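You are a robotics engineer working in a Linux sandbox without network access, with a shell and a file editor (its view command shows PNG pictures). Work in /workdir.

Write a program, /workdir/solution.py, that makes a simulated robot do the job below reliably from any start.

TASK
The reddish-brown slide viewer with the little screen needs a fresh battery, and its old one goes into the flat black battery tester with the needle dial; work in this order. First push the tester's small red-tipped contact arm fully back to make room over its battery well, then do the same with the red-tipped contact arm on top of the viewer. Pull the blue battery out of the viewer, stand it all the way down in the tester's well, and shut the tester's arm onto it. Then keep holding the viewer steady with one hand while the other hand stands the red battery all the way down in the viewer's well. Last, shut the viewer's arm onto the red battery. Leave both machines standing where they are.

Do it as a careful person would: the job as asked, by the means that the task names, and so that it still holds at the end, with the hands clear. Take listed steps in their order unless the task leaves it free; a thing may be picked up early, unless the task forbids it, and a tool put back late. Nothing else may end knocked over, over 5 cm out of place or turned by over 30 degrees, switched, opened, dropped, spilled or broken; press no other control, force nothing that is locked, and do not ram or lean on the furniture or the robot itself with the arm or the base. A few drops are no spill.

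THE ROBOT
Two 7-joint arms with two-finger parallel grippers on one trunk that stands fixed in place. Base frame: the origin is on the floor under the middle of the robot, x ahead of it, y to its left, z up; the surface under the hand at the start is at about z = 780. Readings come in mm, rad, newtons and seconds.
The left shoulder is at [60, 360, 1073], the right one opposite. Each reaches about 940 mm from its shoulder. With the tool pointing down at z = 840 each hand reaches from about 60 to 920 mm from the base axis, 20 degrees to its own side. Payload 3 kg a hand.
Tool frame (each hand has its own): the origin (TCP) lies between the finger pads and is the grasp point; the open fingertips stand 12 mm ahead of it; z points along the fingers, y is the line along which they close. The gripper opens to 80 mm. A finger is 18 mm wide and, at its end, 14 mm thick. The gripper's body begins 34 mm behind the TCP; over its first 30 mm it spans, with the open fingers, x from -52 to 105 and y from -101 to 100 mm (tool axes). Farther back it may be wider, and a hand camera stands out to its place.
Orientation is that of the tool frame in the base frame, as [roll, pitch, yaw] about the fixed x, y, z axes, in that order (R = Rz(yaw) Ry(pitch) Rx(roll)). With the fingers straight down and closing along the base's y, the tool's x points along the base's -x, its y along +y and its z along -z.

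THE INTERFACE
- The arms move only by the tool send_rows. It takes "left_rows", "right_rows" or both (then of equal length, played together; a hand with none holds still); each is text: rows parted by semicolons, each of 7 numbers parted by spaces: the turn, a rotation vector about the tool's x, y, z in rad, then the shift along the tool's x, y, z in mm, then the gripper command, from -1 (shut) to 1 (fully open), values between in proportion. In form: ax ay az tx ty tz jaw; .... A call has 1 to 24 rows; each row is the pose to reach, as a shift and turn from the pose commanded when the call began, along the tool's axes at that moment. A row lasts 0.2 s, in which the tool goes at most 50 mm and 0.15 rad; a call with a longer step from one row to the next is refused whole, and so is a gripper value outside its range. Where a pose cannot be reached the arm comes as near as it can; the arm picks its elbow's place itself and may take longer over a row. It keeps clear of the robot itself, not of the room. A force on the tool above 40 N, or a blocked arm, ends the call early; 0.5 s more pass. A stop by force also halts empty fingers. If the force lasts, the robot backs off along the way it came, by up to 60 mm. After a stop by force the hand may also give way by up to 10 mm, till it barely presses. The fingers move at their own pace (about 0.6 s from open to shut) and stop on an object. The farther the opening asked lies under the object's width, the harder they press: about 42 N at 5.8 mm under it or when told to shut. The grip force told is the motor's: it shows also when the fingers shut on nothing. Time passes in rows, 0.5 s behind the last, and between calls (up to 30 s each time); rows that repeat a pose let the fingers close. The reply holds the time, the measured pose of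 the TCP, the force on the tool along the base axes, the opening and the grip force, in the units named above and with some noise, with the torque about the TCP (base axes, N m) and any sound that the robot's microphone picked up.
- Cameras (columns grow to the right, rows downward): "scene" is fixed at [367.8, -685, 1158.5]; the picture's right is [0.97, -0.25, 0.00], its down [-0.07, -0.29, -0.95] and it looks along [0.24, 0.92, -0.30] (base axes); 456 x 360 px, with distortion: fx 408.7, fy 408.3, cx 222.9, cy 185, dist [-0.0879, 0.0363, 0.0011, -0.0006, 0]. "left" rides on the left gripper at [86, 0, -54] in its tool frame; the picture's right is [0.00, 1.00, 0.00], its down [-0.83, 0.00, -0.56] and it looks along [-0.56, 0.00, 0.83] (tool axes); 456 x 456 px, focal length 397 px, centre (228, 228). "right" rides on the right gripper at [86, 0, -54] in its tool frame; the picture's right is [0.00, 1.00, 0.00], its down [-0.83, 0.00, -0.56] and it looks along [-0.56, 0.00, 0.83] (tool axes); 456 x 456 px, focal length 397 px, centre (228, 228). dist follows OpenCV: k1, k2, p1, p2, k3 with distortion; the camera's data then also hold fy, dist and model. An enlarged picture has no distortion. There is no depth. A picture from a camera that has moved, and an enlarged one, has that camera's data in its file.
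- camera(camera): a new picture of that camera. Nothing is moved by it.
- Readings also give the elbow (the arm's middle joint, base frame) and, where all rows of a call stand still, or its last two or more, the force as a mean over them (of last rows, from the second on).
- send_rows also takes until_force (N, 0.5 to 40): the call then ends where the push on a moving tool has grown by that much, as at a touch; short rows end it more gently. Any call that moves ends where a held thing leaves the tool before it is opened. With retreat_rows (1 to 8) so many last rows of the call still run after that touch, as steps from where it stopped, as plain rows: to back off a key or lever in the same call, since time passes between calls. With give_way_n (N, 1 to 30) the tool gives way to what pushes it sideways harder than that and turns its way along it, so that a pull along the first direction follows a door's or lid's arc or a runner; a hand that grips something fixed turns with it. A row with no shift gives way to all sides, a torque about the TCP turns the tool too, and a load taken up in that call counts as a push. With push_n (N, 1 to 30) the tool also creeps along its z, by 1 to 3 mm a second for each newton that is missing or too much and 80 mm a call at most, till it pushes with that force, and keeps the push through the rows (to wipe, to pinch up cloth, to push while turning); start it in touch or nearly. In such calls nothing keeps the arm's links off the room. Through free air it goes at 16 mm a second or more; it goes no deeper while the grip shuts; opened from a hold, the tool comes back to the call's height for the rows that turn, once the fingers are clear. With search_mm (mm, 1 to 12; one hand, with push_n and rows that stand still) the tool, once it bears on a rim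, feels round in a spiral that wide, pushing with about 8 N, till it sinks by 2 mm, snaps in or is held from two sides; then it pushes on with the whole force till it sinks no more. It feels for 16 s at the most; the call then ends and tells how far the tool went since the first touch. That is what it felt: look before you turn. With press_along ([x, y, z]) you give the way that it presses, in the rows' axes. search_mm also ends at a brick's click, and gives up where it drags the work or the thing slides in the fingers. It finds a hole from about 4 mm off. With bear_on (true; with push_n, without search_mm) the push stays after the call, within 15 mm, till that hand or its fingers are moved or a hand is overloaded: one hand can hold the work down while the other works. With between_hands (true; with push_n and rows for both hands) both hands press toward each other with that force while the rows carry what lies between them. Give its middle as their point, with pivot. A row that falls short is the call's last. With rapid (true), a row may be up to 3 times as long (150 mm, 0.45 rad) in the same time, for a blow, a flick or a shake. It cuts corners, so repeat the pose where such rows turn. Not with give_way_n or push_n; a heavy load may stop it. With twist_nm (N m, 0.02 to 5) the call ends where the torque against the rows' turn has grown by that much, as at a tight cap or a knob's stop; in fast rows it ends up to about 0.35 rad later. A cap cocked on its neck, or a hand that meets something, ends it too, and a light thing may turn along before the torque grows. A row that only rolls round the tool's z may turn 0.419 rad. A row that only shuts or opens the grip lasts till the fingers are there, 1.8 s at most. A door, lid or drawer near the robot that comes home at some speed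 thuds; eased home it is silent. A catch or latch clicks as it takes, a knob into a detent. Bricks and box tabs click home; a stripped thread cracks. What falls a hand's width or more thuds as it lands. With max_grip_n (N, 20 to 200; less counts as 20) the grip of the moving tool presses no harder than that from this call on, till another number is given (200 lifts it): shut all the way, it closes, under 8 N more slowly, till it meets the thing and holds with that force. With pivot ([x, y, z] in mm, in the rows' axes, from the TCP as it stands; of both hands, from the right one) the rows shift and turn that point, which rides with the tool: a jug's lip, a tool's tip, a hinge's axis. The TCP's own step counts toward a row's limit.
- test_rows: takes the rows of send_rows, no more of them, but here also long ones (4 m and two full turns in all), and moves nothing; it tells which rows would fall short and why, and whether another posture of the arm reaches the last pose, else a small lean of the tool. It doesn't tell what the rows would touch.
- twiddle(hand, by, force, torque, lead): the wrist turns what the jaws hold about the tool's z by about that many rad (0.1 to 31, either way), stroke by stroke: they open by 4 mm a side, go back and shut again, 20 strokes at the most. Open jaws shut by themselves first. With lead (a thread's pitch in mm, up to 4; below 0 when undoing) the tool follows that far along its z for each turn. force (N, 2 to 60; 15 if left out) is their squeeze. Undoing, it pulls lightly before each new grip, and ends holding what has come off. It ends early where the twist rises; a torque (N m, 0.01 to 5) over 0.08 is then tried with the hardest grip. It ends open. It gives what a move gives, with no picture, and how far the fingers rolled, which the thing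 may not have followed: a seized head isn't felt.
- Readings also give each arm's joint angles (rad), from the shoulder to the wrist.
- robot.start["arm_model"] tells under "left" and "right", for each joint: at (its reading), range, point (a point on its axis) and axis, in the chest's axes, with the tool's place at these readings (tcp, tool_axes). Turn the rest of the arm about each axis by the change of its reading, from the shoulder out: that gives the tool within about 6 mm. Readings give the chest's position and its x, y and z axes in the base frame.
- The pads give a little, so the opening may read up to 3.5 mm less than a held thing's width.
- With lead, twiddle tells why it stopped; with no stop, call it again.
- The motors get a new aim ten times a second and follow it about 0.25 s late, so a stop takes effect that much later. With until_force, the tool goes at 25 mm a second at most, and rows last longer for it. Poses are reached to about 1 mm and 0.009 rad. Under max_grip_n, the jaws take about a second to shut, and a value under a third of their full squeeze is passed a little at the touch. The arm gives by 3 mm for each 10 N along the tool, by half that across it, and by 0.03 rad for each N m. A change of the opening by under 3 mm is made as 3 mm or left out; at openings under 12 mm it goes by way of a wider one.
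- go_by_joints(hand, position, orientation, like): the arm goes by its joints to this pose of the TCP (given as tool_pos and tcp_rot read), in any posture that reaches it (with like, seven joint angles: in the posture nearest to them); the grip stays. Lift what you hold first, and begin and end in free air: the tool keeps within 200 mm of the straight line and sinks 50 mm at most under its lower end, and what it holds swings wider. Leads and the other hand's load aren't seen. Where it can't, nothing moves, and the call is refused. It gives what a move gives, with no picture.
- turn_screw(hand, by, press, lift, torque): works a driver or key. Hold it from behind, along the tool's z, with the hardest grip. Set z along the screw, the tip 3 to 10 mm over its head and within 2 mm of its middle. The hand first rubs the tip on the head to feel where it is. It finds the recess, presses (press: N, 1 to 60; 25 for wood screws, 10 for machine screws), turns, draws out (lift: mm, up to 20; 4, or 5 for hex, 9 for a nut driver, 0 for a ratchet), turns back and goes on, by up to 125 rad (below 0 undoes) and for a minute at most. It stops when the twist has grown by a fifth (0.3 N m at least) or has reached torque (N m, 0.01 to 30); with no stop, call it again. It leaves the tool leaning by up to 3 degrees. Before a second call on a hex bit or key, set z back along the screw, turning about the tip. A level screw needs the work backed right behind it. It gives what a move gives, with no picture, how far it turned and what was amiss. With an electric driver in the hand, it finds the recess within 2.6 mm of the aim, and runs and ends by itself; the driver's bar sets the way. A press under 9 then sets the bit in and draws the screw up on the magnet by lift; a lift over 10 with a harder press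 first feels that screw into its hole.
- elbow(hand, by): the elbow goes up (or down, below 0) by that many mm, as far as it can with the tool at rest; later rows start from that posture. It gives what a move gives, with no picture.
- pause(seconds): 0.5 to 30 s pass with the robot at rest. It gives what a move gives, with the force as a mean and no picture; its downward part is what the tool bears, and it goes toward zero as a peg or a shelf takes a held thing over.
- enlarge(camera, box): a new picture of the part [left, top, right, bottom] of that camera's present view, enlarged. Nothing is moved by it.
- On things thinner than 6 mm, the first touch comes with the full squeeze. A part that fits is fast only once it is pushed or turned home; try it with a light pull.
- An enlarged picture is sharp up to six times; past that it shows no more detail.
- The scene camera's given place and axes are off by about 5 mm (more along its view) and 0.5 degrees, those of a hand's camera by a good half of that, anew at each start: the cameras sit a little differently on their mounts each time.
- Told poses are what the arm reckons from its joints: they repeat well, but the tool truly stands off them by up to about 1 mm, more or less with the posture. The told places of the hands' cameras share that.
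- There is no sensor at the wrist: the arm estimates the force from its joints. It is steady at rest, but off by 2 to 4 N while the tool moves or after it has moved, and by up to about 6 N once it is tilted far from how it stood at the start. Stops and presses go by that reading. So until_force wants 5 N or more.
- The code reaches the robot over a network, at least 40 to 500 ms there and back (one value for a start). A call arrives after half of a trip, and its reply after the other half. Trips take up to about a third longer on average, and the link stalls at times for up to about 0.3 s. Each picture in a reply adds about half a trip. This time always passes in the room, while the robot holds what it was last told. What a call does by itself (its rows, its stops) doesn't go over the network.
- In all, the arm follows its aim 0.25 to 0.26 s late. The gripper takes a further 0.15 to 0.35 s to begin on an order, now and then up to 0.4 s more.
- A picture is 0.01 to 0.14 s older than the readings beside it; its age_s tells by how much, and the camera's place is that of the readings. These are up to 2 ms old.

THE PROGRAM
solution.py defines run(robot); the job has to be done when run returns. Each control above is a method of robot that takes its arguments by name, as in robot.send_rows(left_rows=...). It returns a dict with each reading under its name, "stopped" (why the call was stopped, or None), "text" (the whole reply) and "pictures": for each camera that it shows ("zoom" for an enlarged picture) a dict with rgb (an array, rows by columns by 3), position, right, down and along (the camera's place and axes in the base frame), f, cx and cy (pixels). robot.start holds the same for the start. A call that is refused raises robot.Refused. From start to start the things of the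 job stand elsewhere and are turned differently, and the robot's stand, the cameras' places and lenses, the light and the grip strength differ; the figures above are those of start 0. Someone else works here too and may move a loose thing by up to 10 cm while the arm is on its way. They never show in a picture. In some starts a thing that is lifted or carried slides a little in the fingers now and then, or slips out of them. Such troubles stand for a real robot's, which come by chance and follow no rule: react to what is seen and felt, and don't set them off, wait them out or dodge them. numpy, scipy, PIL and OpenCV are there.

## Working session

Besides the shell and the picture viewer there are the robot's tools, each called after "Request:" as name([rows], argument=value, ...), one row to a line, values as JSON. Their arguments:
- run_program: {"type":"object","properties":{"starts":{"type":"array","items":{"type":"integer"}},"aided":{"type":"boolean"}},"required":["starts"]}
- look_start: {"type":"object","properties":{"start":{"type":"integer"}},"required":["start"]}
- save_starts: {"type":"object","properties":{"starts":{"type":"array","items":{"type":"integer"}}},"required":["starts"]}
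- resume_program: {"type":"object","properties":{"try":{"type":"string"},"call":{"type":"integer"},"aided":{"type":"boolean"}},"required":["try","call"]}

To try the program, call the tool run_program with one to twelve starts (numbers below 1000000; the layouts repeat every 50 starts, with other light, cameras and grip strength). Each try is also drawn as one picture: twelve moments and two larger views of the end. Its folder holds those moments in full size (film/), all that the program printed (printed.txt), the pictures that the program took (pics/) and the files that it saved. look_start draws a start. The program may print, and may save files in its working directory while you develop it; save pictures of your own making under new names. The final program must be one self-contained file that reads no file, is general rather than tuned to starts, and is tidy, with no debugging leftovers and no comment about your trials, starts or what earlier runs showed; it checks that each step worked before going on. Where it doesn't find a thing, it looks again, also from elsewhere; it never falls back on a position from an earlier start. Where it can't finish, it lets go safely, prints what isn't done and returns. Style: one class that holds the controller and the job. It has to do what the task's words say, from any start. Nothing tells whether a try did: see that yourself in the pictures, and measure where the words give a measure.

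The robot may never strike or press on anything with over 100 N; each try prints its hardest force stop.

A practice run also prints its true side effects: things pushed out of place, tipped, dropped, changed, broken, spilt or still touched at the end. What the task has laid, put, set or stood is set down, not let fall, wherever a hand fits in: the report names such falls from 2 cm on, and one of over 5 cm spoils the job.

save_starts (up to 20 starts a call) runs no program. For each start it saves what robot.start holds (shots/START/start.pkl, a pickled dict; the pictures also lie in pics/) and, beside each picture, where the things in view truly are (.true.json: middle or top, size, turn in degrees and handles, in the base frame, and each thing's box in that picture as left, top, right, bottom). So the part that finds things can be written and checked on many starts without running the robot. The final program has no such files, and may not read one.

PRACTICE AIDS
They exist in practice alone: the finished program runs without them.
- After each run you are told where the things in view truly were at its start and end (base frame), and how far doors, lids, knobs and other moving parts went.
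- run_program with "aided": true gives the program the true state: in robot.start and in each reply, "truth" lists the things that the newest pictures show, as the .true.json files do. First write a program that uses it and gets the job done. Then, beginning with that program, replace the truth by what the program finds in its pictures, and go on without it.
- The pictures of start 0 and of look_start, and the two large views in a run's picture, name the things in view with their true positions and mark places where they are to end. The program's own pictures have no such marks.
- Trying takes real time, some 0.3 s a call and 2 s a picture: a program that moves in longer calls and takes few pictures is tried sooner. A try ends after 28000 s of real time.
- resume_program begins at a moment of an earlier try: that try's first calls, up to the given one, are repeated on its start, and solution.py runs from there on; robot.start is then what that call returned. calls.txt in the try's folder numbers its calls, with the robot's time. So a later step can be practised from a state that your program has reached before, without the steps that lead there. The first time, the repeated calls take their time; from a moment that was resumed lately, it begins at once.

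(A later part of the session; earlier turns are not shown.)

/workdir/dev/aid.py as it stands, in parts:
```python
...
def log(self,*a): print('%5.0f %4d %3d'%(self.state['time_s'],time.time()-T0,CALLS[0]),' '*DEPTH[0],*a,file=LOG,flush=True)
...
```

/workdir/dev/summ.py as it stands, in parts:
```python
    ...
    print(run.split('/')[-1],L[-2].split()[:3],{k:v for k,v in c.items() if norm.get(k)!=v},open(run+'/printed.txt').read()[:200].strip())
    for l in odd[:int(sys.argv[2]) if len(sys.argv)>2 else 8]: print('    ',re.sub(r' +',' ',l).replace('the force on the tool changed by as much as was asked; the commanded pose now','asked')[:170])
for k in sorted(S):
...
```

```bash
cd /workdir && sed -n '/> pull/,$p' runs/014_start85/log.txt | sed 's/the force on the tool changed by as much as was asked; the commanded pose now/asked/' | cut -c1-190 | head -120
```

```text
  103  180  48  > pull viewer tester
  103  181  48   = pair_up viewer _ -> (way(right c4 lean0.03 g[0.030 3.142]), way(left c8 lean0.98)) 
  107  187  49   SHORT rise [0.800 -0.200 11.3] F [0.2, -0.8, 1.3]
  107  187  49   > hold way(left c8 lean0.98)
  124  209  57    STOP hold stopped in row 7 (left hand): asked li short [-0.190 0.421 -5.720] F [-0.4, 1.3, 3.1]
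  126  213  58   < hold way(left c8 lean0.98) -> True 
  133  232  61   = sight_machine #19 viewer fit(60 0.92 [815.8 -113.5 779.7 -1.199]) 
  141  252  65   = grasp right [815.8 -113.5 849.7 0.000 0.000] 955.32 -> None w 24.6
  141  252  65  > insert right blue tester
  143  256  66   SHORT rise [0.300 -0.700 8.8] F [0.2, 0.3, 0.0]
  161  288  74   > lower right blue tester
  161  289  75    = sight_machine #20 tester fit(164 0.87 [584.4 190.4 779.9 -1.567]) ERR -1.6 -0.6 -0.1 yaw 0.2
  161  289  75    = sight_load #20 blue -> fit(58 0.93 [585.8 191.9 904.1 -3.132 0.003]) ERR 0.8 -0.1 -0.9 tilt 0.2 TRUE 0
  165  298  77    = sight_load #21 blue -> fit(28 0.64 [586.9 190.6 852.1 -3.132 0.003]) ERR 1.9 -0.4 0.1 tilt 0.2 TRUE 0
  169  303  78    STOP lower stopped in row 7 (right hand): asked l short [-0.469 -0.544 -29.0] F [0.9, 0.0, 0.9]
  171  308  80    = sight_machine #22 tester fit(161 0.87 [584.5 190.3 779.8 -1.567]) ERR -1.5 -0.7 -0.2 yaw 0.2
  171  308  80    = sight_load #22 blue -> fit(55 0.95 [583.5 190.3 905.0 -3.132 -0.027]) ERR 1.5 0.3 0.0 tilt -1.6 TRUE 1
  175  316  82    = sight_load #23 blue -> fit(23 0.73 [582.7 189.6 848.7 -3.132 0.077]) ERR -2.3 -0.4 -2.3 tilt 4.4 TRUE 1
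  178  321  84    = sight_machine #24 tester fit(162 0.86 [584.6 190.3 779.8 -1.567]) ERR -1.4 -0.7 -0.2 yaw 0.2
  178  322  84    = sight_load #24 blue -> fit(54 0.93 [585.9 189.6 905.5 -3.132 -0.028]) ERR 0.9 -0.4 0.5 tilt -1.6 TRUE 1
  183  330  86    = sight_load #25 blue -> fit(28 0.55 [585.0 190.4 851.6 -3.132 -0.026]) ERR 3.0 0.4 0.6 tilt -1.5 TRUE 1
  186  336  87    STOP lower stopped in row 7 (right hand): asked l short [-0.082 0.078 -30.4] F [0.8, -0.9, -0.9]
  188  341  89    = sight_machine #26 tester fit(158 0.85 [584.4 190.6 779.6 -1.566]) ERR -1.6 -0.4 -0.4 yaw 0.2
  188  341  89    = sight_load #26 blue -> fit(57 0.91 [581.9 188.9 904.4 -3.131 -0.028]) ERR 0.9 -0.1 -0.6 tilt -1.6 TRUE 1
  193  350  91    = sight_load #27 blue -> fit(24 0.63 [584.1 189.0 849.9 -3.132 -0.026]) ERR 1.1 -0.0 -0.1 tilt -1.5 TRUE 1
  196  355  92    STOP lower stopped in row 6 (right hand): asked l short [-0.117 0.153 -28.5] F [0.1, -0.4, -1.0]
  198  360  94    = sight_machine #28 tester fit(160 0.86 [584.2 190.3 779.6 -1.567]) ERR -1.8 -0.7 -0.4 yaw 0.2
  198  360  94    = sight_load #28 blue -> fit(56 0.93 [583.6 189.1 905.1 -3.132 -0.059]) ERR 0.6 0.1 0.1 tilt -3.4 TRUE 3
  198  360  94   < lower right blue tester -> False 
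  201  364  95   > lower right blue tester
  201  365  96    = sight_machine #29 tester fit(159 0.87 [584.7 190.3 779.7 -1.565]) ERR -1.3 -0.7 -0.3 yaw 0.3
  201  366  96    = sight_load #29 blue -> fit(58 0.88 [585.1 190.1 905.0 2.954 0.004]) ERR 1.1 0.1 -0.0 tilt 0.2 TRUE 1
  205  374  98    = sight_load #30 blue -> fit(30 0.69 [584.0 190.7 849.8 2.946 0.001]) ERR -0.0 -0.3 -1.2 tilt 0.1 TRUE 1
  210  382  99    SHORT lower [-1.028 -0.309 -3.705] F [-0.5, -3.1, 5.7]
  214  389 101     SHORT rise [0.200 0.500 3.757] F [-1.8, 0.4, -0.1]
  214  389 101    = release right 38.00 924.86 -> None 
  214  389 101   < lower right blue tester -> True 
  214  390 102   = sight_machine #31 tester fit(158 0.80 [584.6 190.6 780.0 -1.569]) ERR -1.4 -0.4 -0.0 yaw 0.1
  214  390 102   = sight_in_well #31 blue tester -> fit(24 0.69 [586.6 190.3 819.9 0.000 0.000]) ERR 0.6 -0.7 -0.1 tilt 0.0 TRUE 0
  214  390 102  < insert right blue tester -> True 
  214  390 102  > swing tester False
  214  391 102   = pair_up tester _ -> (way(right c0 lean0.27), way(left c8 lean0.71)) 
  214  391 102   > hold way(left c8 lean0.71)
  228  409 108    STOP hold stopped in row 7 (left hand): asked li short [-0.427 -0.041 -5.371] F [-1.2, 1.4, 3.6]
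  230  413 109   < hold way(left c8 lean0.71) -> True 
  238  433 113   = sight_machine #33 tester fit(109 0.95 [585.1 190.4 780.2 -1.572]) ERR -0.9 0.4 0.2 yaw -0.1
  244  448 115   SHORT swing [-0.252 0.294 -5.084] F [-0.2, -2.1, 12.0]
  246  452 116   SHORT swing [0.260 0.114 5.773] F [-0.3, 0.1, 0.7]
  246  454 117   = sight_machine #34 tester fit(117 0.91 [585.2 190.3 780.0 -1.572]) ERR -0.8 0.3 0.0 yaw -0.1
  246  454 117   = sight_arm #34 tester -> fit(33 0.71 [605.6 190.2 845.0 -0.054] tell 1.5) deg -3.1 TRUE 1.4
  249  459 118   SHORT rise [1.000 1.300 4.900] F [0.6, 1.1, 2.9]
  255  475 120   = face tester 0.50 -> left 
  255  476 121   = sight_machine #35 tester fit(159 0.87 [586.9 189.9 780.2 -1.568]) ERR 0.9 -0.1 0.2 yaw 0.2
  255  476 121   = sight_arm #35 tester -> fit(30 0.73 [607.3 190.0 845.2 0.022] tell 3.0) deg 1.3 TRUE 1.6
  255  476 121  > pick red viewer
  255  477 121   = pair_up viewer _ -> (way(right c5 lean0.03 g[0.030 3.142]), way(left c8 lean0.93)) 
  261  490 124   = sight_loose #36 red [528.1 -100.7 805.4 0.000 0.000] -> fit(68 0.81 [525.9 -101.4 805.3 0.000 0.000]) ERR -1.1 -0.4 0.3 tilt 0.0 TRUE 0
  265  498 126   = sight_loose #37 red [525.9 -101.4 805.3 0.000 0.000] -> fit(68 0.80 [525.7 -101.3 804.9 0.000 0.000]) ERR -1.3 -0.3 -0.1 tilt 0.0 TRUE 0
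  268  505 128   = sight_loose #38 red [525.7 -101.3 804.9 0.000 0.000] -> fit(68 0.80 [525.7 -101.4 804.7 0.000 0.000]) ERR -1.3 -0.4 -0.3 tilt 0.0 TRUE 0
  272  514 130   = grasp right [525.7 -101.4 804.7 0.000 0.000] 910.87 -> None w 24.6
  272  514 130  > insert right red viewer
  272  514 130   = pair_up viewer _ -> (way(right c10 lean0.04 g[0.035 3.142]), way(left c8 lean0.93)) 
  278  530 131   > hold way(left c8 lean0.93)
  290  556 136    STOP hold stopped in row 7 (left hand): asked li short [-1.069 0.819 -5.784] F [0.0, 2.4, 3.1]
  292  561 137   < hold way(left c8 lean0.93) -> True 
  293  564 138   > lower right red viewer
  293  566 139    = sight_machine #40 viewer fit(91 0.88 [815.8 -113.2 779.6 -1.199]) 
  293  566 139    = sight_load #40 red -> fit(58 0.79 [814.2 -113.7 933.6 -2.869 -0.002]) ERR 0.2 0.3 -1.4 tilt -0.1 TRUE 0
  297  579 141    = sight_load #41 red -> fit(26 0.91 [816.9 -112.8 887.2 -2.869 -0.002]) ERR 0.9 1.2 0.2 tilt -0.1 TRUE 0
  302  593 142    SHORT lower [-0.521 -0.374 -4.423] F [2.0, -1.6, 5.9]
  306  604 144     SHORT rise [0.500 -0.300 4.233] F [0.5, -0.7, -0.3]
  306  604 144    = release right 38.00 955.13 -> None 
  306  604 144   < lower right red viewer -> True 
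  306  606 145   = sight_machine #42 viewer fit(90 0.54 [817.3 -112.9 779.6 -1.176]) 
  306  606 145   > find_machines viewer
  309  610 146    SHORT rise [-0.200 -1.200 8.8] F [0.1, 1.7, 0.5]
  309  613 147    = seek_machine #43 viewer -> fit(57 0.33 [875.0 -122.0 781.4 -0.215]) 
  309  618 148    = seek_machine #44 viewer -> fit(44 0.93 [766.9 5.625 775.7 1.942]) 
  309  618 148   > find_cell red
  309  622 149    = sight_in_well #45 red viewer -> fit(0 0.00 [768.9 3.625 850.0 0.000 0.000]) ERR -47.1 117.6 0.0 tilt 0.0 TRUE 0
  309  624 149    = seek_cell #45 red -> fit(54 0.27 [815.7 -162.0 792.4 3.511 1.571]) ERR -0.3 -48.0 -57.6 tilt 90.0 TRUE 0
  309  628 150    = sight_in_well #46 red viewer -> fit(0 0.00 [767.9 3.625 850.0 0.000 0.000]) ERR -48.1 117.6 0.0 tilt 0.0 TRUE 0
  309  630 150    = seek_cell #46 red -> fit(60 0.35 [775.4 -120.9 793.1 4.116 1.571]) ERR -40.6 -6.9 -56.9 tilt 90.0 TRUE 0
  327  652 153    = face viewer 0.20 -> right 
  327  653 154    = sight_in_well #47 red viewer -> fit(40 0.00 [764.9 3.625 850.0 0.000 0.000]) ERR -51.1 117.6 0.0 tilt 0.0 TRUE 0
  327  656 154    = seek_cell #47 red -> fit(26 0.44 [909.4 -58.3 793.1 2.117 1.571]) ERR 93.4 55.7 -56.9 tilt 90.0 TRUE 0
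  333  666 155    = overlook right 590 -190 -> True 
  333  667 156    = sight_in_well #48 red viewer -> fit(24 0.00 [764.9 3.625 850.0 0.000 0.000]) ERR -51.1 117.6 0.0 tilt 0.0 TRUE 0
  333  669 156    = seek_cell #48 red -> fit(54 0.42 [393.7 -216.0 793.0 1.595 1.571]) ERR -422.3 -102.0 -57.0 tilt 90.0 TRUE 0
  340  680 157    = overlook left 590 140 -> True 
  340  681 158    = sight_in_well #49 red viewer -> fit(33 0.00 [764.9 7.7 850.0 0.000 0.000]) ERR -51.1 121.7 -0.0 tilt 0.0 TRUE 0
  340  683 158    = seek_cell #49 red -> fit(56 0.36 [392.6 -19.5 793.1 4.734 1.571]) ERR -194.4 -209.5 -26.9 tilt 90.0 TRUE 0
  344  692 159    = overlook right 440 -330 -> True 
  344  693 160    = sight_in_well #50 red viewer -> fit(0 0.00 [768.9 3.625 850.0 0.000 0.000]) ERR -47.1 117.6 0.0 tilt 0.0 TRUE 0
  344  695 160    = seek_cell #50 red -> fit(49 0.23 [314.9 -281.7 805.0 0.000 0.000]) ERR -501.1 -167.7 -45.0 tilt 0.0 TRUE 0
  349  704 161    = overlook left 440 260 -> True 
  349  706 162    = sight_in_well #51 red viewer -> fit(0 0.00 [768.9 4.625 850.0 0.000 0.000]) ERR -47.1 118.6 0.0 tilt 0.0 TRUE 0
  349  708 162    = seek_cell #51 red -> fit(37 0.33 [563.0 253.0 845.1 0.000 0.000]) ERR -24.0 63.0 25.1 tilt 0.0 TRUE 0
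  354  717 163    = overlook right 450 -30 -> True 
  354  718 164    = sight_in_well #52 red viewer -> fit(0 0.00 [765.9 4.625 850.0 0.000 0.000]) ERR -50.1 118.6 0.0 tilt 0.0 TRUE 0
  354  720 164    = seek_cell #52 red -> fit(29 0.58 [581.8 196.7 833.0 4.758 1.571]) ERR -5.2 6.7 13.0 tilt 90.0 TRUE 0
  359  729 165    = overlook right 700 -300 -> True 
  359  731 166    = sight_in_well #53 red viewer -> fit(0 0.00 [768.9 6.625 850.0 0.000 0.000]) ERR -47.1 120.6 0.0 tilt 0.0 TRUE 0
  359  733 166    = seek_cell #53 red -> fit(57 0.25 [829.6 -96.6 805.2 0.000 0.000]) ERR 13.6 17.4 -44.8 tilt 0.0 TRUE 0
  366  745 167    = overlook left 700 30 -> True 
  366  746 168    = sight_in_well #54 red viewer -> fit(31 0.06 [767.9 6.667 850.0 0.000 0.000]) ERR -48.1 120.7 -0.0 tilt 0.0 TRUE 0
  366  748 168    = seek_cell #54 red -> fit(54 0.29 [827.6 -127.9 805.1 0.000 0.000]) ERR 11.6 -13.9 -44.9 tilt 0.0 TRUE 0
  370  756 169    = overlook right 540 -500 -> True 
  370  757 170    = sight_in_well #55 red viewer -> fit(0 0.00 [765.9 3.625 850.0 0.000 0.000]) ERR -50.1 117.6 0.0 tilt 0.0 TRUE 0
  370  759 170    = seek_cell #55 red -> fit(40 0.27 [347.3 -459.6 792.9 1.077 1.571]) ERR -468.7 -345.6 -57.1 tilt 90.0 TRUE 0
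  375  770 171    = overlook left 600 400 -> True 
  375  772 172    = sight_in_well #56 red viewer -> fit(0 0.00 [768.9 6.625 850.0 0.000 0.000]) ERR -47.1 120.6 0.0 tilt 0.0 TRUE 0
  375  774 172    = seek_cell #56 red -> fit(43 0.36 [393.3 154.4 792.9 1.458 1.571]) ERR -193.7 -35.6 -27.1 tilt 90.0 TRUE 0
  375  774 172  > stand_clear red
```

```bash
cd /workdir && cat dev/showpk.py; export OMP_NUM_THREADS=1; python3 dev/showpk.py /tmp/a.png 3 runs/014_start85/4[0-5]_*.pkl; sed -n 120,132p runs/014_start77/calls.txt | cut -c1-600
```

```text
import sys,pickle,numpy as np,cv2
out,cols,*fs=sys.argv[1:];cols=int(cols)
ims=[]
for f in fs:
    d=pickle.load(open(f,'rb'));im=d['pic']['rgb'].copy()
    cv2.putText(im,f.replace('runs/','').replace('.pkl',''),(3,14),0,.45,(255,255,0));ims.append(im)
    print(f,[(t.get('centre'),t.get('tilt')) for t in d['truth'] if t['name']=='battery' and t['centre'][0]<790],[(t['top'],t['yaw']) for t in d['truth'] if t['name'].endswith(' well')],d['state'][d['hand']+'_tool_pos'],d['state'][d['hand']+'_gripper_width'],d['state']['time_s'])
while len(ims)%cols: ims.append(ims[0]*0)
cv2.imwrite(out,np.vstack([np.hstack(ims[i:i+cols]) for i in range(0,len(ims),cols)])[...,::-1])
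runs/014_start85/40_right_lower.pkl [([587.0, 190.0, 820.0], 0)] [([586.0, 190.0, 795.0], -90.0)] [815.0, -113.8, 955.0] 24.6 292.7
runs/014_start85/41_right_lower.pkl [([587.0, 190.0, 820.0], 0)] [([586.0, 190.0, 795.0], -90.0), ([816.0, -113.0, 825.0], -69.0)] [816.7, -113.1, 907.1] 24.6 296.9
runs/014_start85/42_right_insert.pkl [([587.0, 190.0, 820.0], 0)] [([586.0, 190.0, 795.0], -90.0)] [815.7, -112.9, 950.9] 37.5 306.2
runs/014_start85/43_left_looks.pkl [([587.0, 190.0, 820.0], 0)] [([586.0, 190.0, 795.0], -90.0)] [748.1, -70.7, 910.7] 0.0 308.8
runs/014_start85/44_right_looks.pkl [([587.0, 190.0, 820.0], 0)] [([586.0, 190.0, 795.0], -90.0)] [816.2, -113.1, 950.5] 37.5 308.8
runs/014_start85/45_left_looks.pkl [([587.0, 190.0, 820.0], 0)] [([586.0, 190.0, 795.0], -90.0)] [748.1, -70.7, 910.7] 0.0 308.8
120 199.5 s camera
121 202.3 s send_rows
122 202.4 s camera
123 204.4 s send_rows
124 204.5 s camera
125 205.8 s send_rows
126 207.5 s send_rows
127 208.4 s send_rows
128 208.5 s camera
129 210.5 s camera
130 213.6 s go_by_joints
131 213.6 s camera
132 218.6 s go_by_joints
```

View /tmp/a.png

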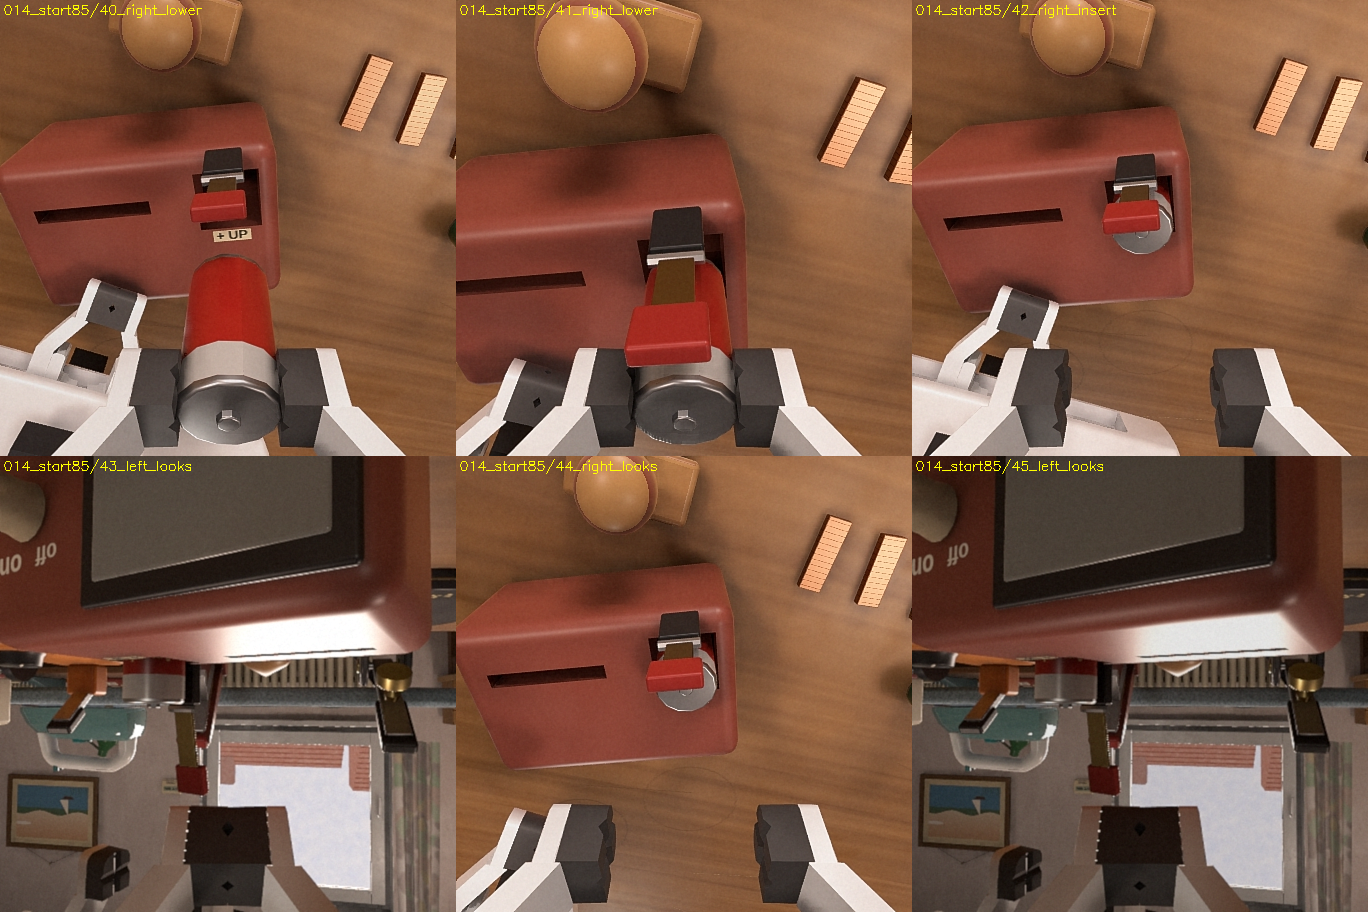

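```bash
cd /workdir && cat > dev/rel.py <<'E'
import sys,glob,re,numpy as np
rows=[]
for run in sorted(sum([glob.glob(f'/workdir/runs/{a}*') for a in sys.argv[1:]],[])):
    L=open(run+'/log.txt').read().split('\n');inl=False;m=None;k=0
    for l in L:
        if '> lower' in l: inl=True;name=l.split()[-1];hand=l.split()[-3]
        if '< lower' in l:
            if 'True' in l and rows and rows[-1][-1] is None: rows[-1][-1]='in'
            inl=False
        if not inl: continue
        e=re.search(r'ERR (\S+) (\S+) (\S+)',l);p=re.search(r'fit\(\S+ \S+ \[([^\]]*)\]',l)
        if 'sight_machine' in l: m=np.array([float(x) for x in e.groups()]) if e else None;yaw=float(p[1].split()[3]);k=0
        if 'sight_load' in l:
            c=np.array([float(x) for x in e.groups()]) if e else None
            R=np.array([[np.cos(yaw),np.sin(yaw)],[-np.sin(yaw),np.cos(yaw)]])
            if m is not None and c is not None and np.abs(c).max()<8:
                rows.append([run.split('/')[-1],name,hand,k,R@m[:2],R@c[:2],R@(c-m)[:2],c[2],None])
            k+=1
        if 'STOP lower' in l and rows and float(re.search(r'short \[\S+ \S+ (\S+)\]',l)[1])<-15: rows[-1][-1]='RIM'
np.set_printoptions(precision=1,suppress=True,sign=' ')
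for r in rows: print(*r)
for name in('tester','viewer'):
  for k in(0,1):
    a=np.array([np.r_[r[4],r[5],r[6],r[7]] for r in rows if r[1]==name and r[3]==k]);print(name,k,len(a),a.mean(0),a.std(0))
E
python3 dev/rel.py 013 014
```

```text
013_start0 tester right 0 [-0.1  1.4] [ 0.3  0.7] [ 0.5 -0.7] -0.4 None
013_start0 tester right 1 [-0.1  1.4] [-0.4  0.2] [-0.2 -1.2] -0.5 in
013_start1 tester right 0 [-0.4 -0.6] [ 0.5  1.3] [ 0.9  1.9] -1.1 None
013_start1 tester right 1 [-0.4 -0.6] [ 0.4  2.1] [ 0.8  2.7] -0.2 in
013_start10 tester left 0 [-1.   0.7] [-0.4  1.6] [ 0.6  0.9] -0.3 None
013_start10 tester left 1 [-1.   0.7] [-0.9  3. ] [ 0.1  2.3] -0.0 in
013_start2 tester right 0 [-0.1 -1.5] [-0.8 -0. ] [-0.7  1.5] -0.7 None
013_start2 tester right 1 [-0.1 -1.5] [-1.  -2.4] [-0.9 -0.9] -2.7 in
014_start112 tester right 0 [ 1.1  1.4] [ 1.6  3.4] [ 0.5  2. ] -1.4 None
014_start112 tester right 1 [ 1.1  1.4] [ 1.2  2.7] [ 0.1  1.3] 0.6 in
014_start112 viewer right 0 [-0.8  0.6] [ 0.2 -0.3] [ 1.  -0.8] -2.0 None
014_start112 viewer right 1 [-0.8  0.6] [ 0.6 -1.5] [ 1.4 -2.1] -0.9 RIM
014_start112 viewer right 0 [-0.4  1.3] [-1.4  1.6] [-1.   0.3] -3.2 None
014_start112 viewer right 0 [-0.2  1. ] [-0.9  2.2] [-0.7  1.3] -3.2 None
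014_start112 viewer right 1 [-0.2  1. ] [-0.6  2.3] [-0.4  1.3] -2.9 in
014_start55 tester left 0 [ 0.7  0.8] [ 0.8  0.7] [ 0.1 -0.1] -2.2 None
014_start55 tester left 1 [ 0.7  0.8] [ 0.6 -0.2] [-0.1 -1. ] -1.4 RIM
014_start55 tester left 0 [ 0.7  0.6] [ 0.4 -0.6] [-0.3 -1.2] -2.0 None
014_start55 tester left 1 [ 0.7  0.6] [ 0.5 -0.6] [-0.2 -1.2] -1.3 RIM
014_start55 tester left 0 [ 0.7  0.6] [ 1.1 -0.1] [ 0.4 -0.7] -2.1 None
014_start55 tester left 1 [ 0.7  0.6] [ 0.9  0.3] [ 0.2 -0.3] -1.3 in
014_start55 viewer left 0 [-1.4  1.7] [-0.1 -0.5] [ 1.3 -2.1] -0.5 None
014_start55 viewer left 0 [-1.3  1.4] [-0. -1.] [ 1.2 -2.4] -1.2 None
014_start55 viewer left 1 [-1.3  1.4] [-0.4 -0.5] [ 0.8 -1.9] -1.2 in
014_start68 tester right 0 [-0.7  0.2] [-0.3 -0.4] [ 0.4 -0.6] -1.2 None
014_start68 tester right 1 [-0.7  0.2] [-0.4  0.3] [ 0.3  0.1] -1.2 in
014_start68 viewer right 0 [-1.   1.8] [-1.   1.4] [-0.  -0.4] -1.9 None
014_start68 viewer right 1 [-1.   1.8] [-1.1  2.2] [-0.2  0.5] -1.4 RIM
014_start68 viewer right 0 [-1.1  1.7] [-1.6  2. ] [-0.6  0.4] -1.8 None
014_start68 viewer right 1 [-1.1  1.7] [-1.8  2.3] [-0.7  0.6] -1.0 RIM
014_start68 viewer right 0 [-1.   1.8] [-1.   2.4] [-0.   0.6] 1.3 None
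014_start68 viewer right 1 [-1.   1.8] [-1.4  1.6] [-0.3 -0.2] -1.6 RIM
014_start68 viewer right 0 [-1.   3.2] [-0.3  2.5] [ 0.7 -0.8] 0.7 None
014_start68 viewer right 1 [-1.   3.2] [-1.3  1.9] [-0.3 -1.4] -0.7 RIM
014_start68 viewer right 0 [-0.4  1.8] [-1.3  2.5] [-0.9  0.7] -1.0 None
014_start68 viewer right 1 [-0.4  1.8] [-1.4  1.6] [-1.  -0.1] -0.8 in
014_start69 tester right 0 [ 0.6 -0.9] [-0.5  1.5] [-1.1  2.4] -0.9 None
014_start69 tester right 1 [ 0.6 -0.9] [-0.7  0.4] [-1.3  1.3] -0.7 in
014_start69 viewer right 0 [-0.3  0.4] [ 0.1  1. ] [ 0.4  0.6] -0.5 None
014_start69 viewer right 1 [-0.3  0.4] [-0.2  1.7] [ 0.1  1.3] -0.8 in
014_start70 tester right 0 [-0.3 -0.4] [-0.5  1.7] [-0.2  2.1] 0.0 None
014_start70 tester right 1 [-0.3 -0.4] [-0.7  0.5] [-0.4  0.9] -0.9 in
014_start70 viewer right 0 [-0.2  0.1] [-0.1  1.5] [ 0.1  1.4] 0.1 None
014_start70 viewer right 1 [-0.2  0.1] [-0.5  0.8] [-0.3  0.7] -0.4 RIM
014_start70 viewer right 0 [-0.1 -0.2] [-0.2  0.5] [-0.2  0.7] -1.8 None
014_start70 viewer right 1 [-0.1 -0.2] [-0.8  1.2] [-0.7  1.4] 0.2 in
014_start72 tester right 0 [ 1.2 -0.1] [ 1.1  2.2] [-0.1  2.3] 0.2 None
014_start72 tester right 1 [ 1.2 -0.1] [ 0.5  1.9] [-0.7  2. ] 0.2 in
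014_start72 viewer right 0 [-1.7  1.9] [-1.3  0.7] [ 0.4 -1.1] -1.5 None
014_start72 viewer right 0 [-1.3  1.8] [-1.3  1. ] [ 0.  -0.7] -1.1 None
014_start72 viewer right 1 [-1.3  1.8] [-0.7  0.6] [ 0.6 -1.2] -1.3 in
014_start74 tester right 0 [ 0.1 -0.5] [ 0.6  1.7] [ 0.5  2.2] -0.6 None
014_start74 tester right 1 [ 0.1 -0.5] [-0.2  2.8] [-0.3  3.3] 0.3 RIM
014_start74 tester right 0 [ 0.1 -0.8] [ 0.4  1.2] [ 0.3  2. ] -1.1 None
014_start74 tester right 1 [ 0.1 -0.8] [-0.2  2.4] [-0.3  3.2] -0.3 RIM
014_start74 tester right 0 [ 0.3 -0.5] [ 0.6  1.8] [ 0.3  2.3] -0.3 None
014_start74 tester right 0 [ 0.1 -0.1] [-0.   2.1] [-0.1  2.2] -0.9 None
014_start74 tester right 1 [ 0.1 -0.1] [-0.5  3.7] [-0.6  3.8] 0.7 RIM
014_start74 tester right 0 [ 0.1 -0.3] [ 0.8  1.6] [ 0.7  1.9] -0.5 None
014_start74 tester right 1 [ 0.1 -0.3] [-0.3  1.9] [-0.4  2.2] -0.3 in
014_start74 viewer right 0 [ 0.2  0.4] [-0.1  0.4] [-0.3  0. ] -2.5 None
014_start74 viewer right 1 [ 0.2  0.4] [-0.5  1.4] [-0.6  1. ] -1.6 in
014_start77 tester right 0 [ 0.7 -0.3] [ 0.   1.7] [-0.7  2. ] -0.9 None
014_start77 tester right 1 [ 0.7 -0.3] [ 0.6  0.7] [-0.1  1. ] -1.0 RIM
014_start77 tester right 0 [ 0.6 -0.3] [ 0.5  1.6] [-0.1  1.9] -0.1 None
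014_start77 tester right 0 [ 0.9 -0.1] [ 0.   1.4] [-0.9  1.5] -0.7 None
014_start77 tester right 1 [ 0.9 -0.1] [-0.4  1.2] [-1.3  1.3] -0.6 in
014_start78 tester right 0 [-1.  -1.5] [-0.5  0.4] [ 0.5  1.9] -0.8 None
014_start78 tester right 1 [-1.  -1.5] [-1.2  1.4] [-0.2  2.9] -0.5 RIM
014_start78 tester right 0 [-0.9 -1.6] [-1.1  0.9] [-0.2  2.5] 0.2 None
014_start78 tester right 1 [-0.9 -1.6] [-0.9  1. ] [ 0.   2.6] -0.7 in
014_start78 viewer left 0 [-0.3  2.4] [-0.1  1.3] [ 0.3 -1.2] -2.3 None
014_start78 viewer left 1 [-0.3  2.4] [-0.2  1.1] [ 0.1 -1.4] -2.4 in
014_start85 tester right 0 [ 0.6 -1.6] [ 0.1  0.8] [-0.5  2.4] -0.9 None
014_start85 tester right 1 [ 0.6 -1.6] [ 0.4  1.9] [-0.2  3.5] 0.1 RIM
014_start85 tester right 0 [ 0.7 -1.5] [-0.3  1.5] [-1.  3.] 0.0 None
014_start85 tester right 1 [ 0.7 -1.5] [ 0.4 -2.3] [-0.3 -0.8] -2.3 None
014_start85 tester right 0 [ 0.7 -1.4] [ 0.4  0.9] [-0.3  2.3] 0.5 None
014_start85 tester right 1 [ 0.7 -1.4] [-0.4  3. ] [-1.1  4.4] 0.6 RIM
014_start85 tester right 0 [ 0.4 -1.6] [ 0.1  0.9] [-0.3  2.5] -0.6 None
014_start85 tester right 1 [ 0.4 -1.6] [ 0.   1.1] [-0.4  2.7] -0.1 RIM
014_start85 tester right 0 [ 0.7 -1.8] [-0.1  0.6] [-0.8  2.4] 0.1 None
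014_start85 tester right 0 [ 0.7 -1.3] [-0.1  1.1] [-0.8  2.4] -0.0 None
014_start85 tester right 1 [ 0.7 -1.3] [ 0.3 -0. ] [-0.4  1.3] -1.2 in
014_start87 tester right 0 [ 0.1  0.7] [ 0.1 -0.2] [-0.  -0.9] -0.6 None
014_start87 tester right 1 [ 0.1  0.7] [-0.1  5.6] [-0.2  4.9] -4.1 None
014_start87 tester right 0 [ 0.1  1. ] [-0.7  5.7] [-0.8  4.7] -4.6 None
014_start87 tester right 0 [ 0.1  1.4] [-0.8  5.5] [-1.   4.1] -3.8 None
014_start87 tester right 1 [ 0.1  1.4] [-1.2  6.3] [-1.3  4.9] -4.1 RIM
014_start87 tester right 0 [-0.5  0.9] [-0.9  5.8] [-0.4  4.9] -4.3 None
014_start87 tester right 1 [-0.5  0.9] [-0.9  5.9] [-0.4  5. ] -3.3 in
014_start87 viewer left 0 [-1.1 -0.7] [-0.9 -2.1] [ 0.1 -1.4] -1.9 None
014_start87 viewer left 1 [-1.1 -0.7] [-1.  -2.1] [ 0.  -1.4] -1.6 in
014_start89 tester right 0 [ 0.1 -0.6] [-0.4  1.3] [-0.5  1.9] -1.3 None
014_start89 tester right 1 [ 0.1 -0.6] [-0.1  0.8] [-0.2  1.4] -0.2 in
014_start89 viewer right 0 [ 0.6  1.7] [ 0.1  1.1] [-0.4 -0.6] -1.6 None
014_start89 viewer right 1 [ 0.6  1.7] [ 0.1  0.3] [-0.4 -1.4] -1.4 in
tester 0 33 [ 0.2 -0.3  0.1  1.5 -0.2  1.8 -1. ] [ 0.6  1.   0.6  1.5  0.6  1.4  1.2]
tester 1 29 [ 0.2 -0.3 -0.2  1.6 -0.4  1.8 -0.9] [ 0.6  1.   0.6  2.   0.5  1.9  1.3]
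viewer 0 19 [-0.7  1.3 -0.6  1.   0.1 -0.3 -1.4] [ 0.6  0.9  0.6  1.2  0.6  1.1  1.2]
viewer 1 16 [-0.6  1.2 -0.7  0.9 -0.1 -0.3 -1.2] [ 0.5  1.   0.6  1.3  0.6  1.2  0.7]
```

```bash
cd /workdir && cat dev/replay.py; sed -n '/> pull/,$p' runs/014_start68/log.txt | sed 's/the force on the tool changed by as much as was asked; the commanded pose now/asked/' | cut -c1-170 | grep -v "SHORT rise" | head -130
```

```text
import sys,pickle,glob,re,numpy as np,cv2,time
sys.path.insert(0,'/workdir')
import solution as S
from solution import *
START=pickle.load(open('/workdir/shots/0/start.pkl','rb'))
class R:
    start=START
    class Refused(Exception): pass
def make(): return BatterySwap(R())
def truth_pose(T,name):
    w=[t for t in T if t['name'].endswith('well') and name in t['name']]
    return np.array([*w[0]['top'][:2],780,np.radians(w[0]['yaw'])]) if w else None
def load(b,f):
    d=pickle.load(open(f,'rb'));b.state=dict(START,**d['state']);T=d['truth']
    for name in('viewer','tester'):
        p=truth_pose(T,name)
        if p is not None:
            b.machine[name]=p
            b.loaded[name]=any(t['name']=='battery' and np.hypot(*(t['centre'][:2]-p[:2]))<5 and t['centre'][2]<780+FLOOR[name]+28 for t in T)
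        for t in T:
            if t['name']==name+' contact arm': b.angle[name]=np.radians(t['now'])
    b.robot.camera=lambda camera:dict(pictures={camera:d['pic']})
    return d,b.view(d['hand'])
def draw(b,view,lines,mask=None,good=None,s=2):
    im=cv2.resize(view['rgb'].astype('u1'),None,fx=s,fy=s,interpolation=cv2.INTER_CUBIC)
    if mask is not None: lines=lines[mask]
    P=(b.pixels(view,lines[:,:2].mean(1))+.5)*s-.5
    for i,p in enumerate(P): cv2.circle(im,(int(round(p[0]*16)),int(round(p[1]*16))),20,(0,255,0) if good is None or good[i]>.3 else (255,0,255),-1,cv2.LINE_AA,4)
    return im
def sheet(f,ims,cols):
    ims=list(ims)
    while len(ims)%cols: ims.append(ims[0]*0)
    cv2.imwrite(f,np.vstack([np.hstack(ims[i:i+cols]) for i in range(0,len(ims),cols)])[...,::-1])
def wrap(a): return (a+np.pi)%(2*np.pi)-np.pi
  112  196  52  > pull viewer tester
  112  196  52   = pair_up viewer _ -> (way(right c5 lean0.45 g[0.450 0.000]), way(left c8 lean0.83)) 
  115  201  53   > hold way(left c8 lean0.83)
  128  219  59    STOP hold stopped in row 7 (left hand): asked li short [-0.828 0.213 -4.836] F [1.9, -1.8, 0.0]
  130  223  60   < hold way(left c8 lean0.83) -> True 
  135  236  63   = sight_machine #21 viewer fit(76 0.92 [600.5 -370.5 779.4 -0.540]) ERR 0.5 2.5 -0.6 yaw 1.0
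  142  253  67   = grasp right [600.5 -370.5 849.4 0.000 0.000] 955.44 -> None w 24.5
  142  253  67  > insert right blue tester
  154  274  72   STOP <genexpr> stopped (right hand): the held thing left the tool; the commanded pose is now the measured one short [-53.1 298.7 -13.8] F [0.6, 2.2, 0.7]
  154  274  72   LOST right
  154  274  72  < insert right blue tester -> False 
  154  274  72  > find_cell blue
  154  275  73   = sight_in_well #22 blue viewer -> fit(0 0.00 [602.5 -372.5 849.4 0.000 0.000]) ERR -84.5 -194.5 56.4 tilt 0.0 TRUE 90
  154  275  73   = sight_in_well #22 blue tester -> fit(0 0.00 [584.6 89.1 819.6 0.000 0.000]) ERR -102.4 267.1 26.6 tilt 0.0 TRUE 90
  154  276  73   = seek_cell #22 blue -> fit(0 0.00 0) 
  154  279  74   = sight_in_well #23 blue viewer -> fit(0 0.00 [602.5 -368.5 849.4 0.000 0.000]) ERR -84.5 -190.5 56.4 tilt 0.0 TRUE 90
  154  279  74   = sight_in_well #23 blue tester -> fit(0 0.00 [587.6 93.1 819.6 0.000 0.000]) ERR -99.4 271.1 26.6 tilt 0.0 TRUE 90
  154  281  74   = seek_cell #23 blue -> fit(66 0.19 [846.0 -164.9 792.9 0.619 1.571]) ERR 159.0 13.1 -0.1 tilt 90.0 TRUE 90
  160  285  75   = face viewer 0.20 -> right 
  160  286  76   = sight_in_well #24 blue viewer -> fit(40 0.06 [601.5 -367.2 849.5 0.000 0.000]) ERR -85.5 -189.2 56.5 tilt 0.0 TRUE 90
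  160  286  76   = sight_in_well #24 blue tester -> fit(0 0.00 [584.6 91.1 819.6 0.000 0.000]) ERR -102.4 269.1 26.6 tilt 0.0 TRUE 90
  160  288  76   = seek_cell #24 blue -> fit(58 0.25 [834.8 -485.5 805.1 0.000 0.000]) ERR 34.8 -5.5 0.1 tilt 0.0 TRUE 0
  166  295  77   = face tester 0.20 -> right 
  166  295  78   = sight_in_well #25 blue viewer -> fit(0 0.00 [602.5 -372.5 849.4 0.000 0.000]) ERR -84.5 -194.5 56.4 tilt 0.0 TRUE 90
  166  295  78   = sight_in_well #25 blue tester -> fit(42 0.04 [587.8 92.0 819.7 0.000 0.000]) ERR -99.2 270.0 26.7 tilt 0.0 TRUE 90
  166  298  78   = seek_cell #25 blue -> fit(52 0.24 [704.6 533.8 805.6 0.000 0.000]) ERR 17.6 711.8 12.6 tilt 0.0 TRUE 90
  173  307  79   = overlook right 590 -190 -> True 
  173  308  80   = sight_in_well #26 blue viewer -> fit(27 0.14 [602.0 -371.6 849.4 0.000 0.000]) ERR -85.0 -193.6 56.4 tilt 0.0 TRUE 90
  173  308  80   = sight_in_well #26 blue tester -> fit(0 0.00 [584.6 89.1 819.6 0.000 0.000]) ERR -102.4 267.1 26.6 tilt 0.0 TRUE 90
  173  310  80   = seek_cell #26 blue -> fit(54 0.91 [686.3 -178.7 792.8 0.638 1.571]) ERR -0.7 -0.7 -0.2 tilt 90.0 TRUE 90
  173  310  80  > pick blue tester
  182  322  83   = sight_loose #27 blue [686.3 -178.7 792.8 0.638 1.571] -> fit(68 0.84 [685.7 -178.3 792.5 0.634 1.571]) ERR -1.3 -0.3 -0.5 tilt 90.0 TRUE 90
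  186  327  85   = sight_loose #28 blue [685.7 -178.3 792.5 0.634 1.571] -> fit(68 0.85 [686.2 -178.1 791.9 0.634 1.571]) ERR -0.8 -0.1 -1.1 tilt 90.0 TRUE 90
  189  332  87   = sight_loose #29 blue [686.2 -178.1 791.9 0.634 1.571] -> fit(34 0.71 [686.4 -177.8 792.0 0.630 1.571]) ERR -0.6 0.2 -1.0 tilt 90.0 TRUE 90
  194  339  89   = grasp right [686.4 -177.8 792.0 0.630 1.571] 881.83 -> None w 24.1
  194  339  89  > insert right blue tester
  194  339  89   > set_down right blue
  196  343  90    STOP go stopped (right hand): the held thing left the tool; the commanded pose is now the measured one short [-191.0 102.2 -2.741] F [0.0, -1.0, 0.8]
  196  343  90    LOST right
  199  347  91  < insert right blue tester -> False 
  199  347  91  > find_cell blue
  199  348  92   = sight_in_well #30 blue viewer -> fit(0 0.00 [602.5 -372.5 849.4 0.000 0.000]) ERR 123.5 -179.5 44.4 tilt 0.0 TRUE 0
  199  348  92   = sight_in_well #30 blue tester -> fit(0 0.00 [584.6 89.1 819.6 0.000 0.000]) ERR 10.6 181.1 26.6 tilt 0.0 TRUE 90
  199  349  92   = seek_cell #30 blue -> fit(0 0.00 0) 
  199  352  93   = sight_in_well #31 blue viewer -> fit(0 0.00 [598.5 -369.5 849.4 0.000 0.000]) ERR 119.5 -176.5 44.4 tilt 0.0 TRUE 0
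  199  352  93   = sight_in_well #31 blue tester -> fit(0 0.00 [585.6 92.1 819.6 0.000 0.000]) ERR 11.6 184.1 26.6 tilt 0.0 TRUE 90
  199  354  93   = seek_cell #31 blue -> fit(63 0.29 [397.1 -31.1 792.5 4.719 1.571]) ERR -81.9 161.9 -12.5 tilt 90.0 TRUE 0
  206  361  94   = face viewer 0.20 -> right 
  206  362  95   = sight_in_well #32 blue viewer -> fit(40 0.11 [603.0 -369.1 849.4 0.000 0.000]) ERR 124.0 -176.1 44.4 tilt 0.0 TRUE 0
  206  362  95   = sight_in_well #32 blue tester -> fit(33 0.15 [583.9 88.9 819.5 0.000 0.000]) ERR 9.9 180.9 26.5 tilt 0.0 TRUE 90
  206  364  95   = seek_cell #32 blue -> fit(61 0.47 [578.4 -81.1 791.9 0.994 1.571]) ERR 4.4 10.9 -1.1 tilt 90.0 TRUE 90
  210  370  96   = face tester 0.20 -> right 
  210  371  97   = sight_in_well #33 blue viewer -> fit(0 0.00 [599.5 -371.5 849.4 0.000 0.000]) ERR 120.5 -178.5 44.4 tilt 0.0 TRUE 0
  210  371  97   = sight_in_well #33 blue tester -> fit(42 0.14 [586.8 93.1 819.6 0.000 0.000]) ERR 12.8 185.1 26.6 tilt 0.0 TRUE 90
  210  374  97   = seek_cell #33 blue -> fit(53 0.40 [553.1 153.5 833.2 3.143 1.571]) ERR -20.9 245.5 40.2 tilt 90.0 TRUE 90
  217  382  98   = overlook right 590 -190 -> True 
  217  383  99   = sight_in_well #34 blue viewer -> fit(26 0.18 [601.8 -370.2 849.3 0.000 0.000]) ERR 122.8 -177.2 44.3 tilt 0.0 TRUE 0
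  217  383  99   = sight_in_well #34 blue tester -> fit(0 0.00 [583.6 91.1 819.6 0.000 0.000]) ERR 9.6 183.1 26.6 tilt 0.0 TRUE 90
  217  385  99   = seek_cell #34 blue -> fit(54 0.96 [573.3 -92.9 792.9 0.990 1.571]) ERR -0.7 -0.9 -0.1 tilt 90.0 TRUE 90
  217  385  99  > pick blue tester
  226  398 102   = sight_loose #35 blue [573.3 -92.9 792.9 0.990 1.571] -> fit(64 0.85 [572.0 -93.1 793.4 0.983 1.571]) ERR -2.0 -1.1 0.4 tilt 90.0 TRUE 90
  229  404 104   = sight_loose #36 blue [572.0 -93.1 793.4 0.983 1.571] -> fit(66 0.83 [572.3 -93.3 794.0 0.982 1.571]) ERR -1.7 -1.3 1.0 tilt 90.0 TRUE 90
  232  408 106   = sight_loose #37 blue [572.3 -93.3 794.0 0.982 1.571] -> fit(54 0.80 [572.3 -93.3 793.9 0.979 1.571]) ERR -1.7 -1.3 0.9 tilt 90.0 TRUE 90
  237  417 108   = grasp right [572.3 -93.3 793.9 0.979 1.571] 881.93 -> None w 24.5
  237  417 108  > insert right blue tester
  244  431 111   > lower right blue tester
  244  433 112    = sight_machine #38 tester fit(93 0.98 [587.2 89.7 779.8 -1.549]) ERR 0.2 0.7 -0.2 yaw 0.2
  244  433 112    = sight_load #38 blue -> fit(42 0.75 [586.6 91.3 905.8 -0.013 -0.000]) ERR -0.4 0.3 -1.2 tilt -0.0 TRUE 1
  248  442 114    = sight_load #39 blue -> fit(41 0.67 [588.3 89.4 850.8 -0.012 -0.000]) ERR 0.3 0.4 -1.2 tilt -0.0 TRUE 1
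  253  451 115    STOP lower stopped in row 13 (right hand): asked  short [-0.535 -0.421 -3.004] F [-0.5, -0.6, 1.1]
  256  456 117    = release right 38.00 922.31 -> None 
  256  456 117   < lower right blue tester -> True 
  256  458 118   = sight_machine #40 tester fit(90 0.88 [586.7 89.6 780.0 -1.555]) ERR -0.3 0.6 0.0 yaw -0.1
  256  458 118   = sight_in_well #40 blue tester -> fit(42 0.51 [587.5 89.5 820.3 0.000 0.000]) ERR -0.5 0.5 0.3 tilt 0.0 TRUE 0
  256  458 118  < insert right blue tester -> True 
  256  458 118  > swing tester False
  256  459 118   = pair_up tester _ -> (way(right c0 lean0.24), way(left c10 lean0.78)) 
  256  459 118   > hold way(left c10 lean0.78)
  269  477 123    STOP hold stopped in row 7 (left hand): asked li short [-0.131 0.888 -4.722] F [2.5, -0.7, -2.1]
  271  481 124   < hold way(left c10 lean0.78) -> True 
  277  498 127   = sight_machine #42 tester fit(112 0.97 [587.0 88.4 780.3 -1.561]) ERR -1.0 0.4 0.3 yaw -0.4
  284  515 129   SHORT swing [-0.604 -0.588 -6.035] F [-0.3, 0.1, 8.8]
  286  520 130   SHORT swing [0.541 0.132 5.875] F [0.3, -0.8, 0.4]
  286  521 131   = sight_machine #43 tester fit(116 0.96 [587.8 87.1 780.2 -1.567]) ERR -1.2 1.1 0.2 yaw 0.2
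  286  521 131   = sight_arm #43 tester -> fit(33 0.76 [608.2 87.2 845.2 -0.045] tell 1.6) deg -2.6 TRUE 1.4
  296  535 134   = face tester 0.50 -> left 
  296  536 135   = sight_machine #44 tester fit(135 0.85 [587.9 84.3 779.8 -1.560]) ERR -1.1 -0.7 -0.2 yaw 0.6
  296  536 135   = sight_arm #44 tester -> fit(36 0.89 [608.3 84.5 844.8 0.005] tell 2.9) deg 0.3 TRUE 1.5
  296  536 135  > pick red viewer
  296  536 135   = pair_up viewer _ -> (way(right c4 lean0.60 g[0.600 3.142]), way(left c8 lean0.79)) 
  302  544 138   = sight_loose #45 red [474.0 -195.5 805.3 0.000 0.000] -> fit(57 0.59 [477.2 -192.9 805.2 0.000 0.000]) ERR -1.8 0.1 0.2 tilt 0.0 TRUE 0
  306  548 140   = sight_loose #46 red [477.2 -192.9 805.2 0.000 0.000] -> fit(66 0.56 [477.2 -192.9 805.1 0.000 0.000]) ERR -1.8 0.1 0.1 tilt 0.0 TRUE 0
  308  552 142   = sight_loose #47 red [477.2 -192.9 805.1 0.000 0.000] -> fit(62 0.57 [477.3 -192.7 805.0 0.000 0.000]) ERR -1.7 0.3 -0.0 tilt 0.0 TRUE 0
  313  560 144   = grasp right [477.3 -192.7 805.0 0.000 0.000] 910.77 -> None w 24.5
  313  560 144  > insert right red viewer
  313  560 144   = pair_up viewer _ -> (way(right c9 lean0.60 g[0.602 3.142]), way(left c6 lean0.67)) 
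  317  568 146   > hold way(left c6 lean0.67)
  325  583 150    STOP hold stopped in row 7 (left hand): asked li short [-0.284 0.154 -5.917] F [3.7, -2.4, -1.9]
  326  587 151   < hold way(left c6 lean0.67) -> True 
  328  591 152   > lower right red viewer
  328  592 153    = sight_machine #49 viewer fit(83 0.58 [602.1 -373.0 780.0 -0.556]) ERR 0.1 2.0 -0.0 yaw 0.2
  328  592 153    = sight_load #49 red -> fit(58 0.64 [599.9 -370.3 933.1 -1.863 0.000]) ERR -0.1 1.7 -1.9 tilt 0.0 TRUE 0
  332  605 155    = sight_load #50 red -> fit(55 0.66 [601.2 -372.5 886.6 -1.863 0.002]) ERR 0.2 2.5 -1.4 tilt 0.1 TRUE 0
  335  613 156    STOP lower stopped in row 6 (right hand): asked l short [0.718 -0.060 -32.3] F [-1.1, -0.3, -1.4]
  337  619 158    = sight_machine #51 viewer fit(89 0.59 [607.0 -378.0 779.8 -0.557]) ERR 0.0 2.0 -0.2 yaw 0.1
  337  620 158    = sight_load #51 red -> fit(57 0.68 [601.7 -372.4 933.2 -1.862 -0.000]) ERR -0.3 2.6 -1.8 tilt -0.0 TRUE 0
  341  631 160    = sight_load #52 red -> fit(54 0.59 [607.7 -376.1 887.0 -1.863 0.002]) ERR -0.3 2.9 -1.0 tilt 0.1 TRUE 0
  344  639 161    STOP lower stopped in row 7 (right hand): asked l short [-0.577 -0.468 -33.1] F [0.0, -1.1, 1.1]
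  346  646 163    = sight_machine #53 viewer fit(95 0.64 [610.1 -381.9 779.9 -0.556]) ERR 0.1 2.1 -0.1 yaw 0.1
  346  646 163    = sight_load #53 red -> fit(60 0.58 [608.4 -376.4 935.3 -1.862 -0.000]) ERR 0.4 2.6 1.3 tilt -0.0 TRUE 0
  350  658 165    = sight_load #54 red -> fit(55 0.64 [608.7 -383.9 883.4 -1.863 0.002]) ERR -0.3 2.1 -1.6 tilt 0.1 TRUE 0
  354  666 166    STOP lower stopped in row 6 (right hand): asked l short [0.179 0.276 -32.2] F [-1.0, -0.8, -1.4]
  355  674 168    = sight_machine #55 viewer fit(104 0.44 [613.3 -382.3 779.9 -0.526]) ERR 1.3 3.7 -0.1 yaw 1.9
  355  674 168    > find_machines viewer
  358  682 170     = seek_machine #56 viewer -> fit(95 0.86 [614.0 -388.7 779.3 -0.553]) ERR 2.0 -2.7 -0.7 yaw 0.3
  358  682 170   < lower right red viewer -> False 
  358  682 170   = pair_up viewer _ -> (way(right c5 lean0.60 g[0.602 3.142]), way(left c8 lean0.74)) 
  366  697 173   > hold way(left c8 lean0.74)
  376  718 178    STOP hold stopped in row 7 (left hand): asked li short [-0.628 0.458 -5.271] F [1.6, -0.3, -1.1]
  378  723 179   < hold way(left c8 lean0.74) -> True 
  379  726 180   > lower right red viewer
  379  727 181    = sight_machine #58 viewer fit(101 0.57 [613.8 -383.7 779.8 -0.536]) ERR 0.8 3.3 -0.2 yaw 1.3
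  379  728 181    = sight_load #58 red -> fit(56 0.61 [614.0 -387.7 937.7 -1.990 -0.000]) ERR 1.0 2.3 0.7 tilt -0.0 TRUE 0
  384  742 183    = sight_load #59 red -> fit(55 0.58 [612.8 -383.7 884.3 -1.990 -0.001]) ERR -0.2 2.3 -0.7 tilt -0.0 TRUE 0
  387  751 184    STOP lower stopped in row 6 (right hand): asked l short [0.317 -0.469 -33.3] F [0.6, 0.4, -1.8]
  389  760 186    = sight_machine #60 viewer fit(97 0.58 [614.6 -388.3 780.0 -0.558]) ERR 0.6 1.7 -0.0 yaw 0.1
  389  761 186    = sight_load #60 red -> fit(57 0.60 [613.2 -383.2 936.0 -1.988 -0.000]) ERR 0.2 2.8 -1.0 tilt -0.0 TRUE 0
  393  776 188    = sight_load #61 red -> fit(59 0.58 [615.7 -387.9 886.2 -1.997 -0.000]) ERR -0.3 2.1 -0.8 tilt -0.0 TRUE 0
  398  793 189    STOP lower stopped in row 14 (right hand): asked  short [-0.375 0.382 -3.652] F [0.5, 0.7, -0.6]
  402  804 191    = release right 38.00 957.35 -> None 
```

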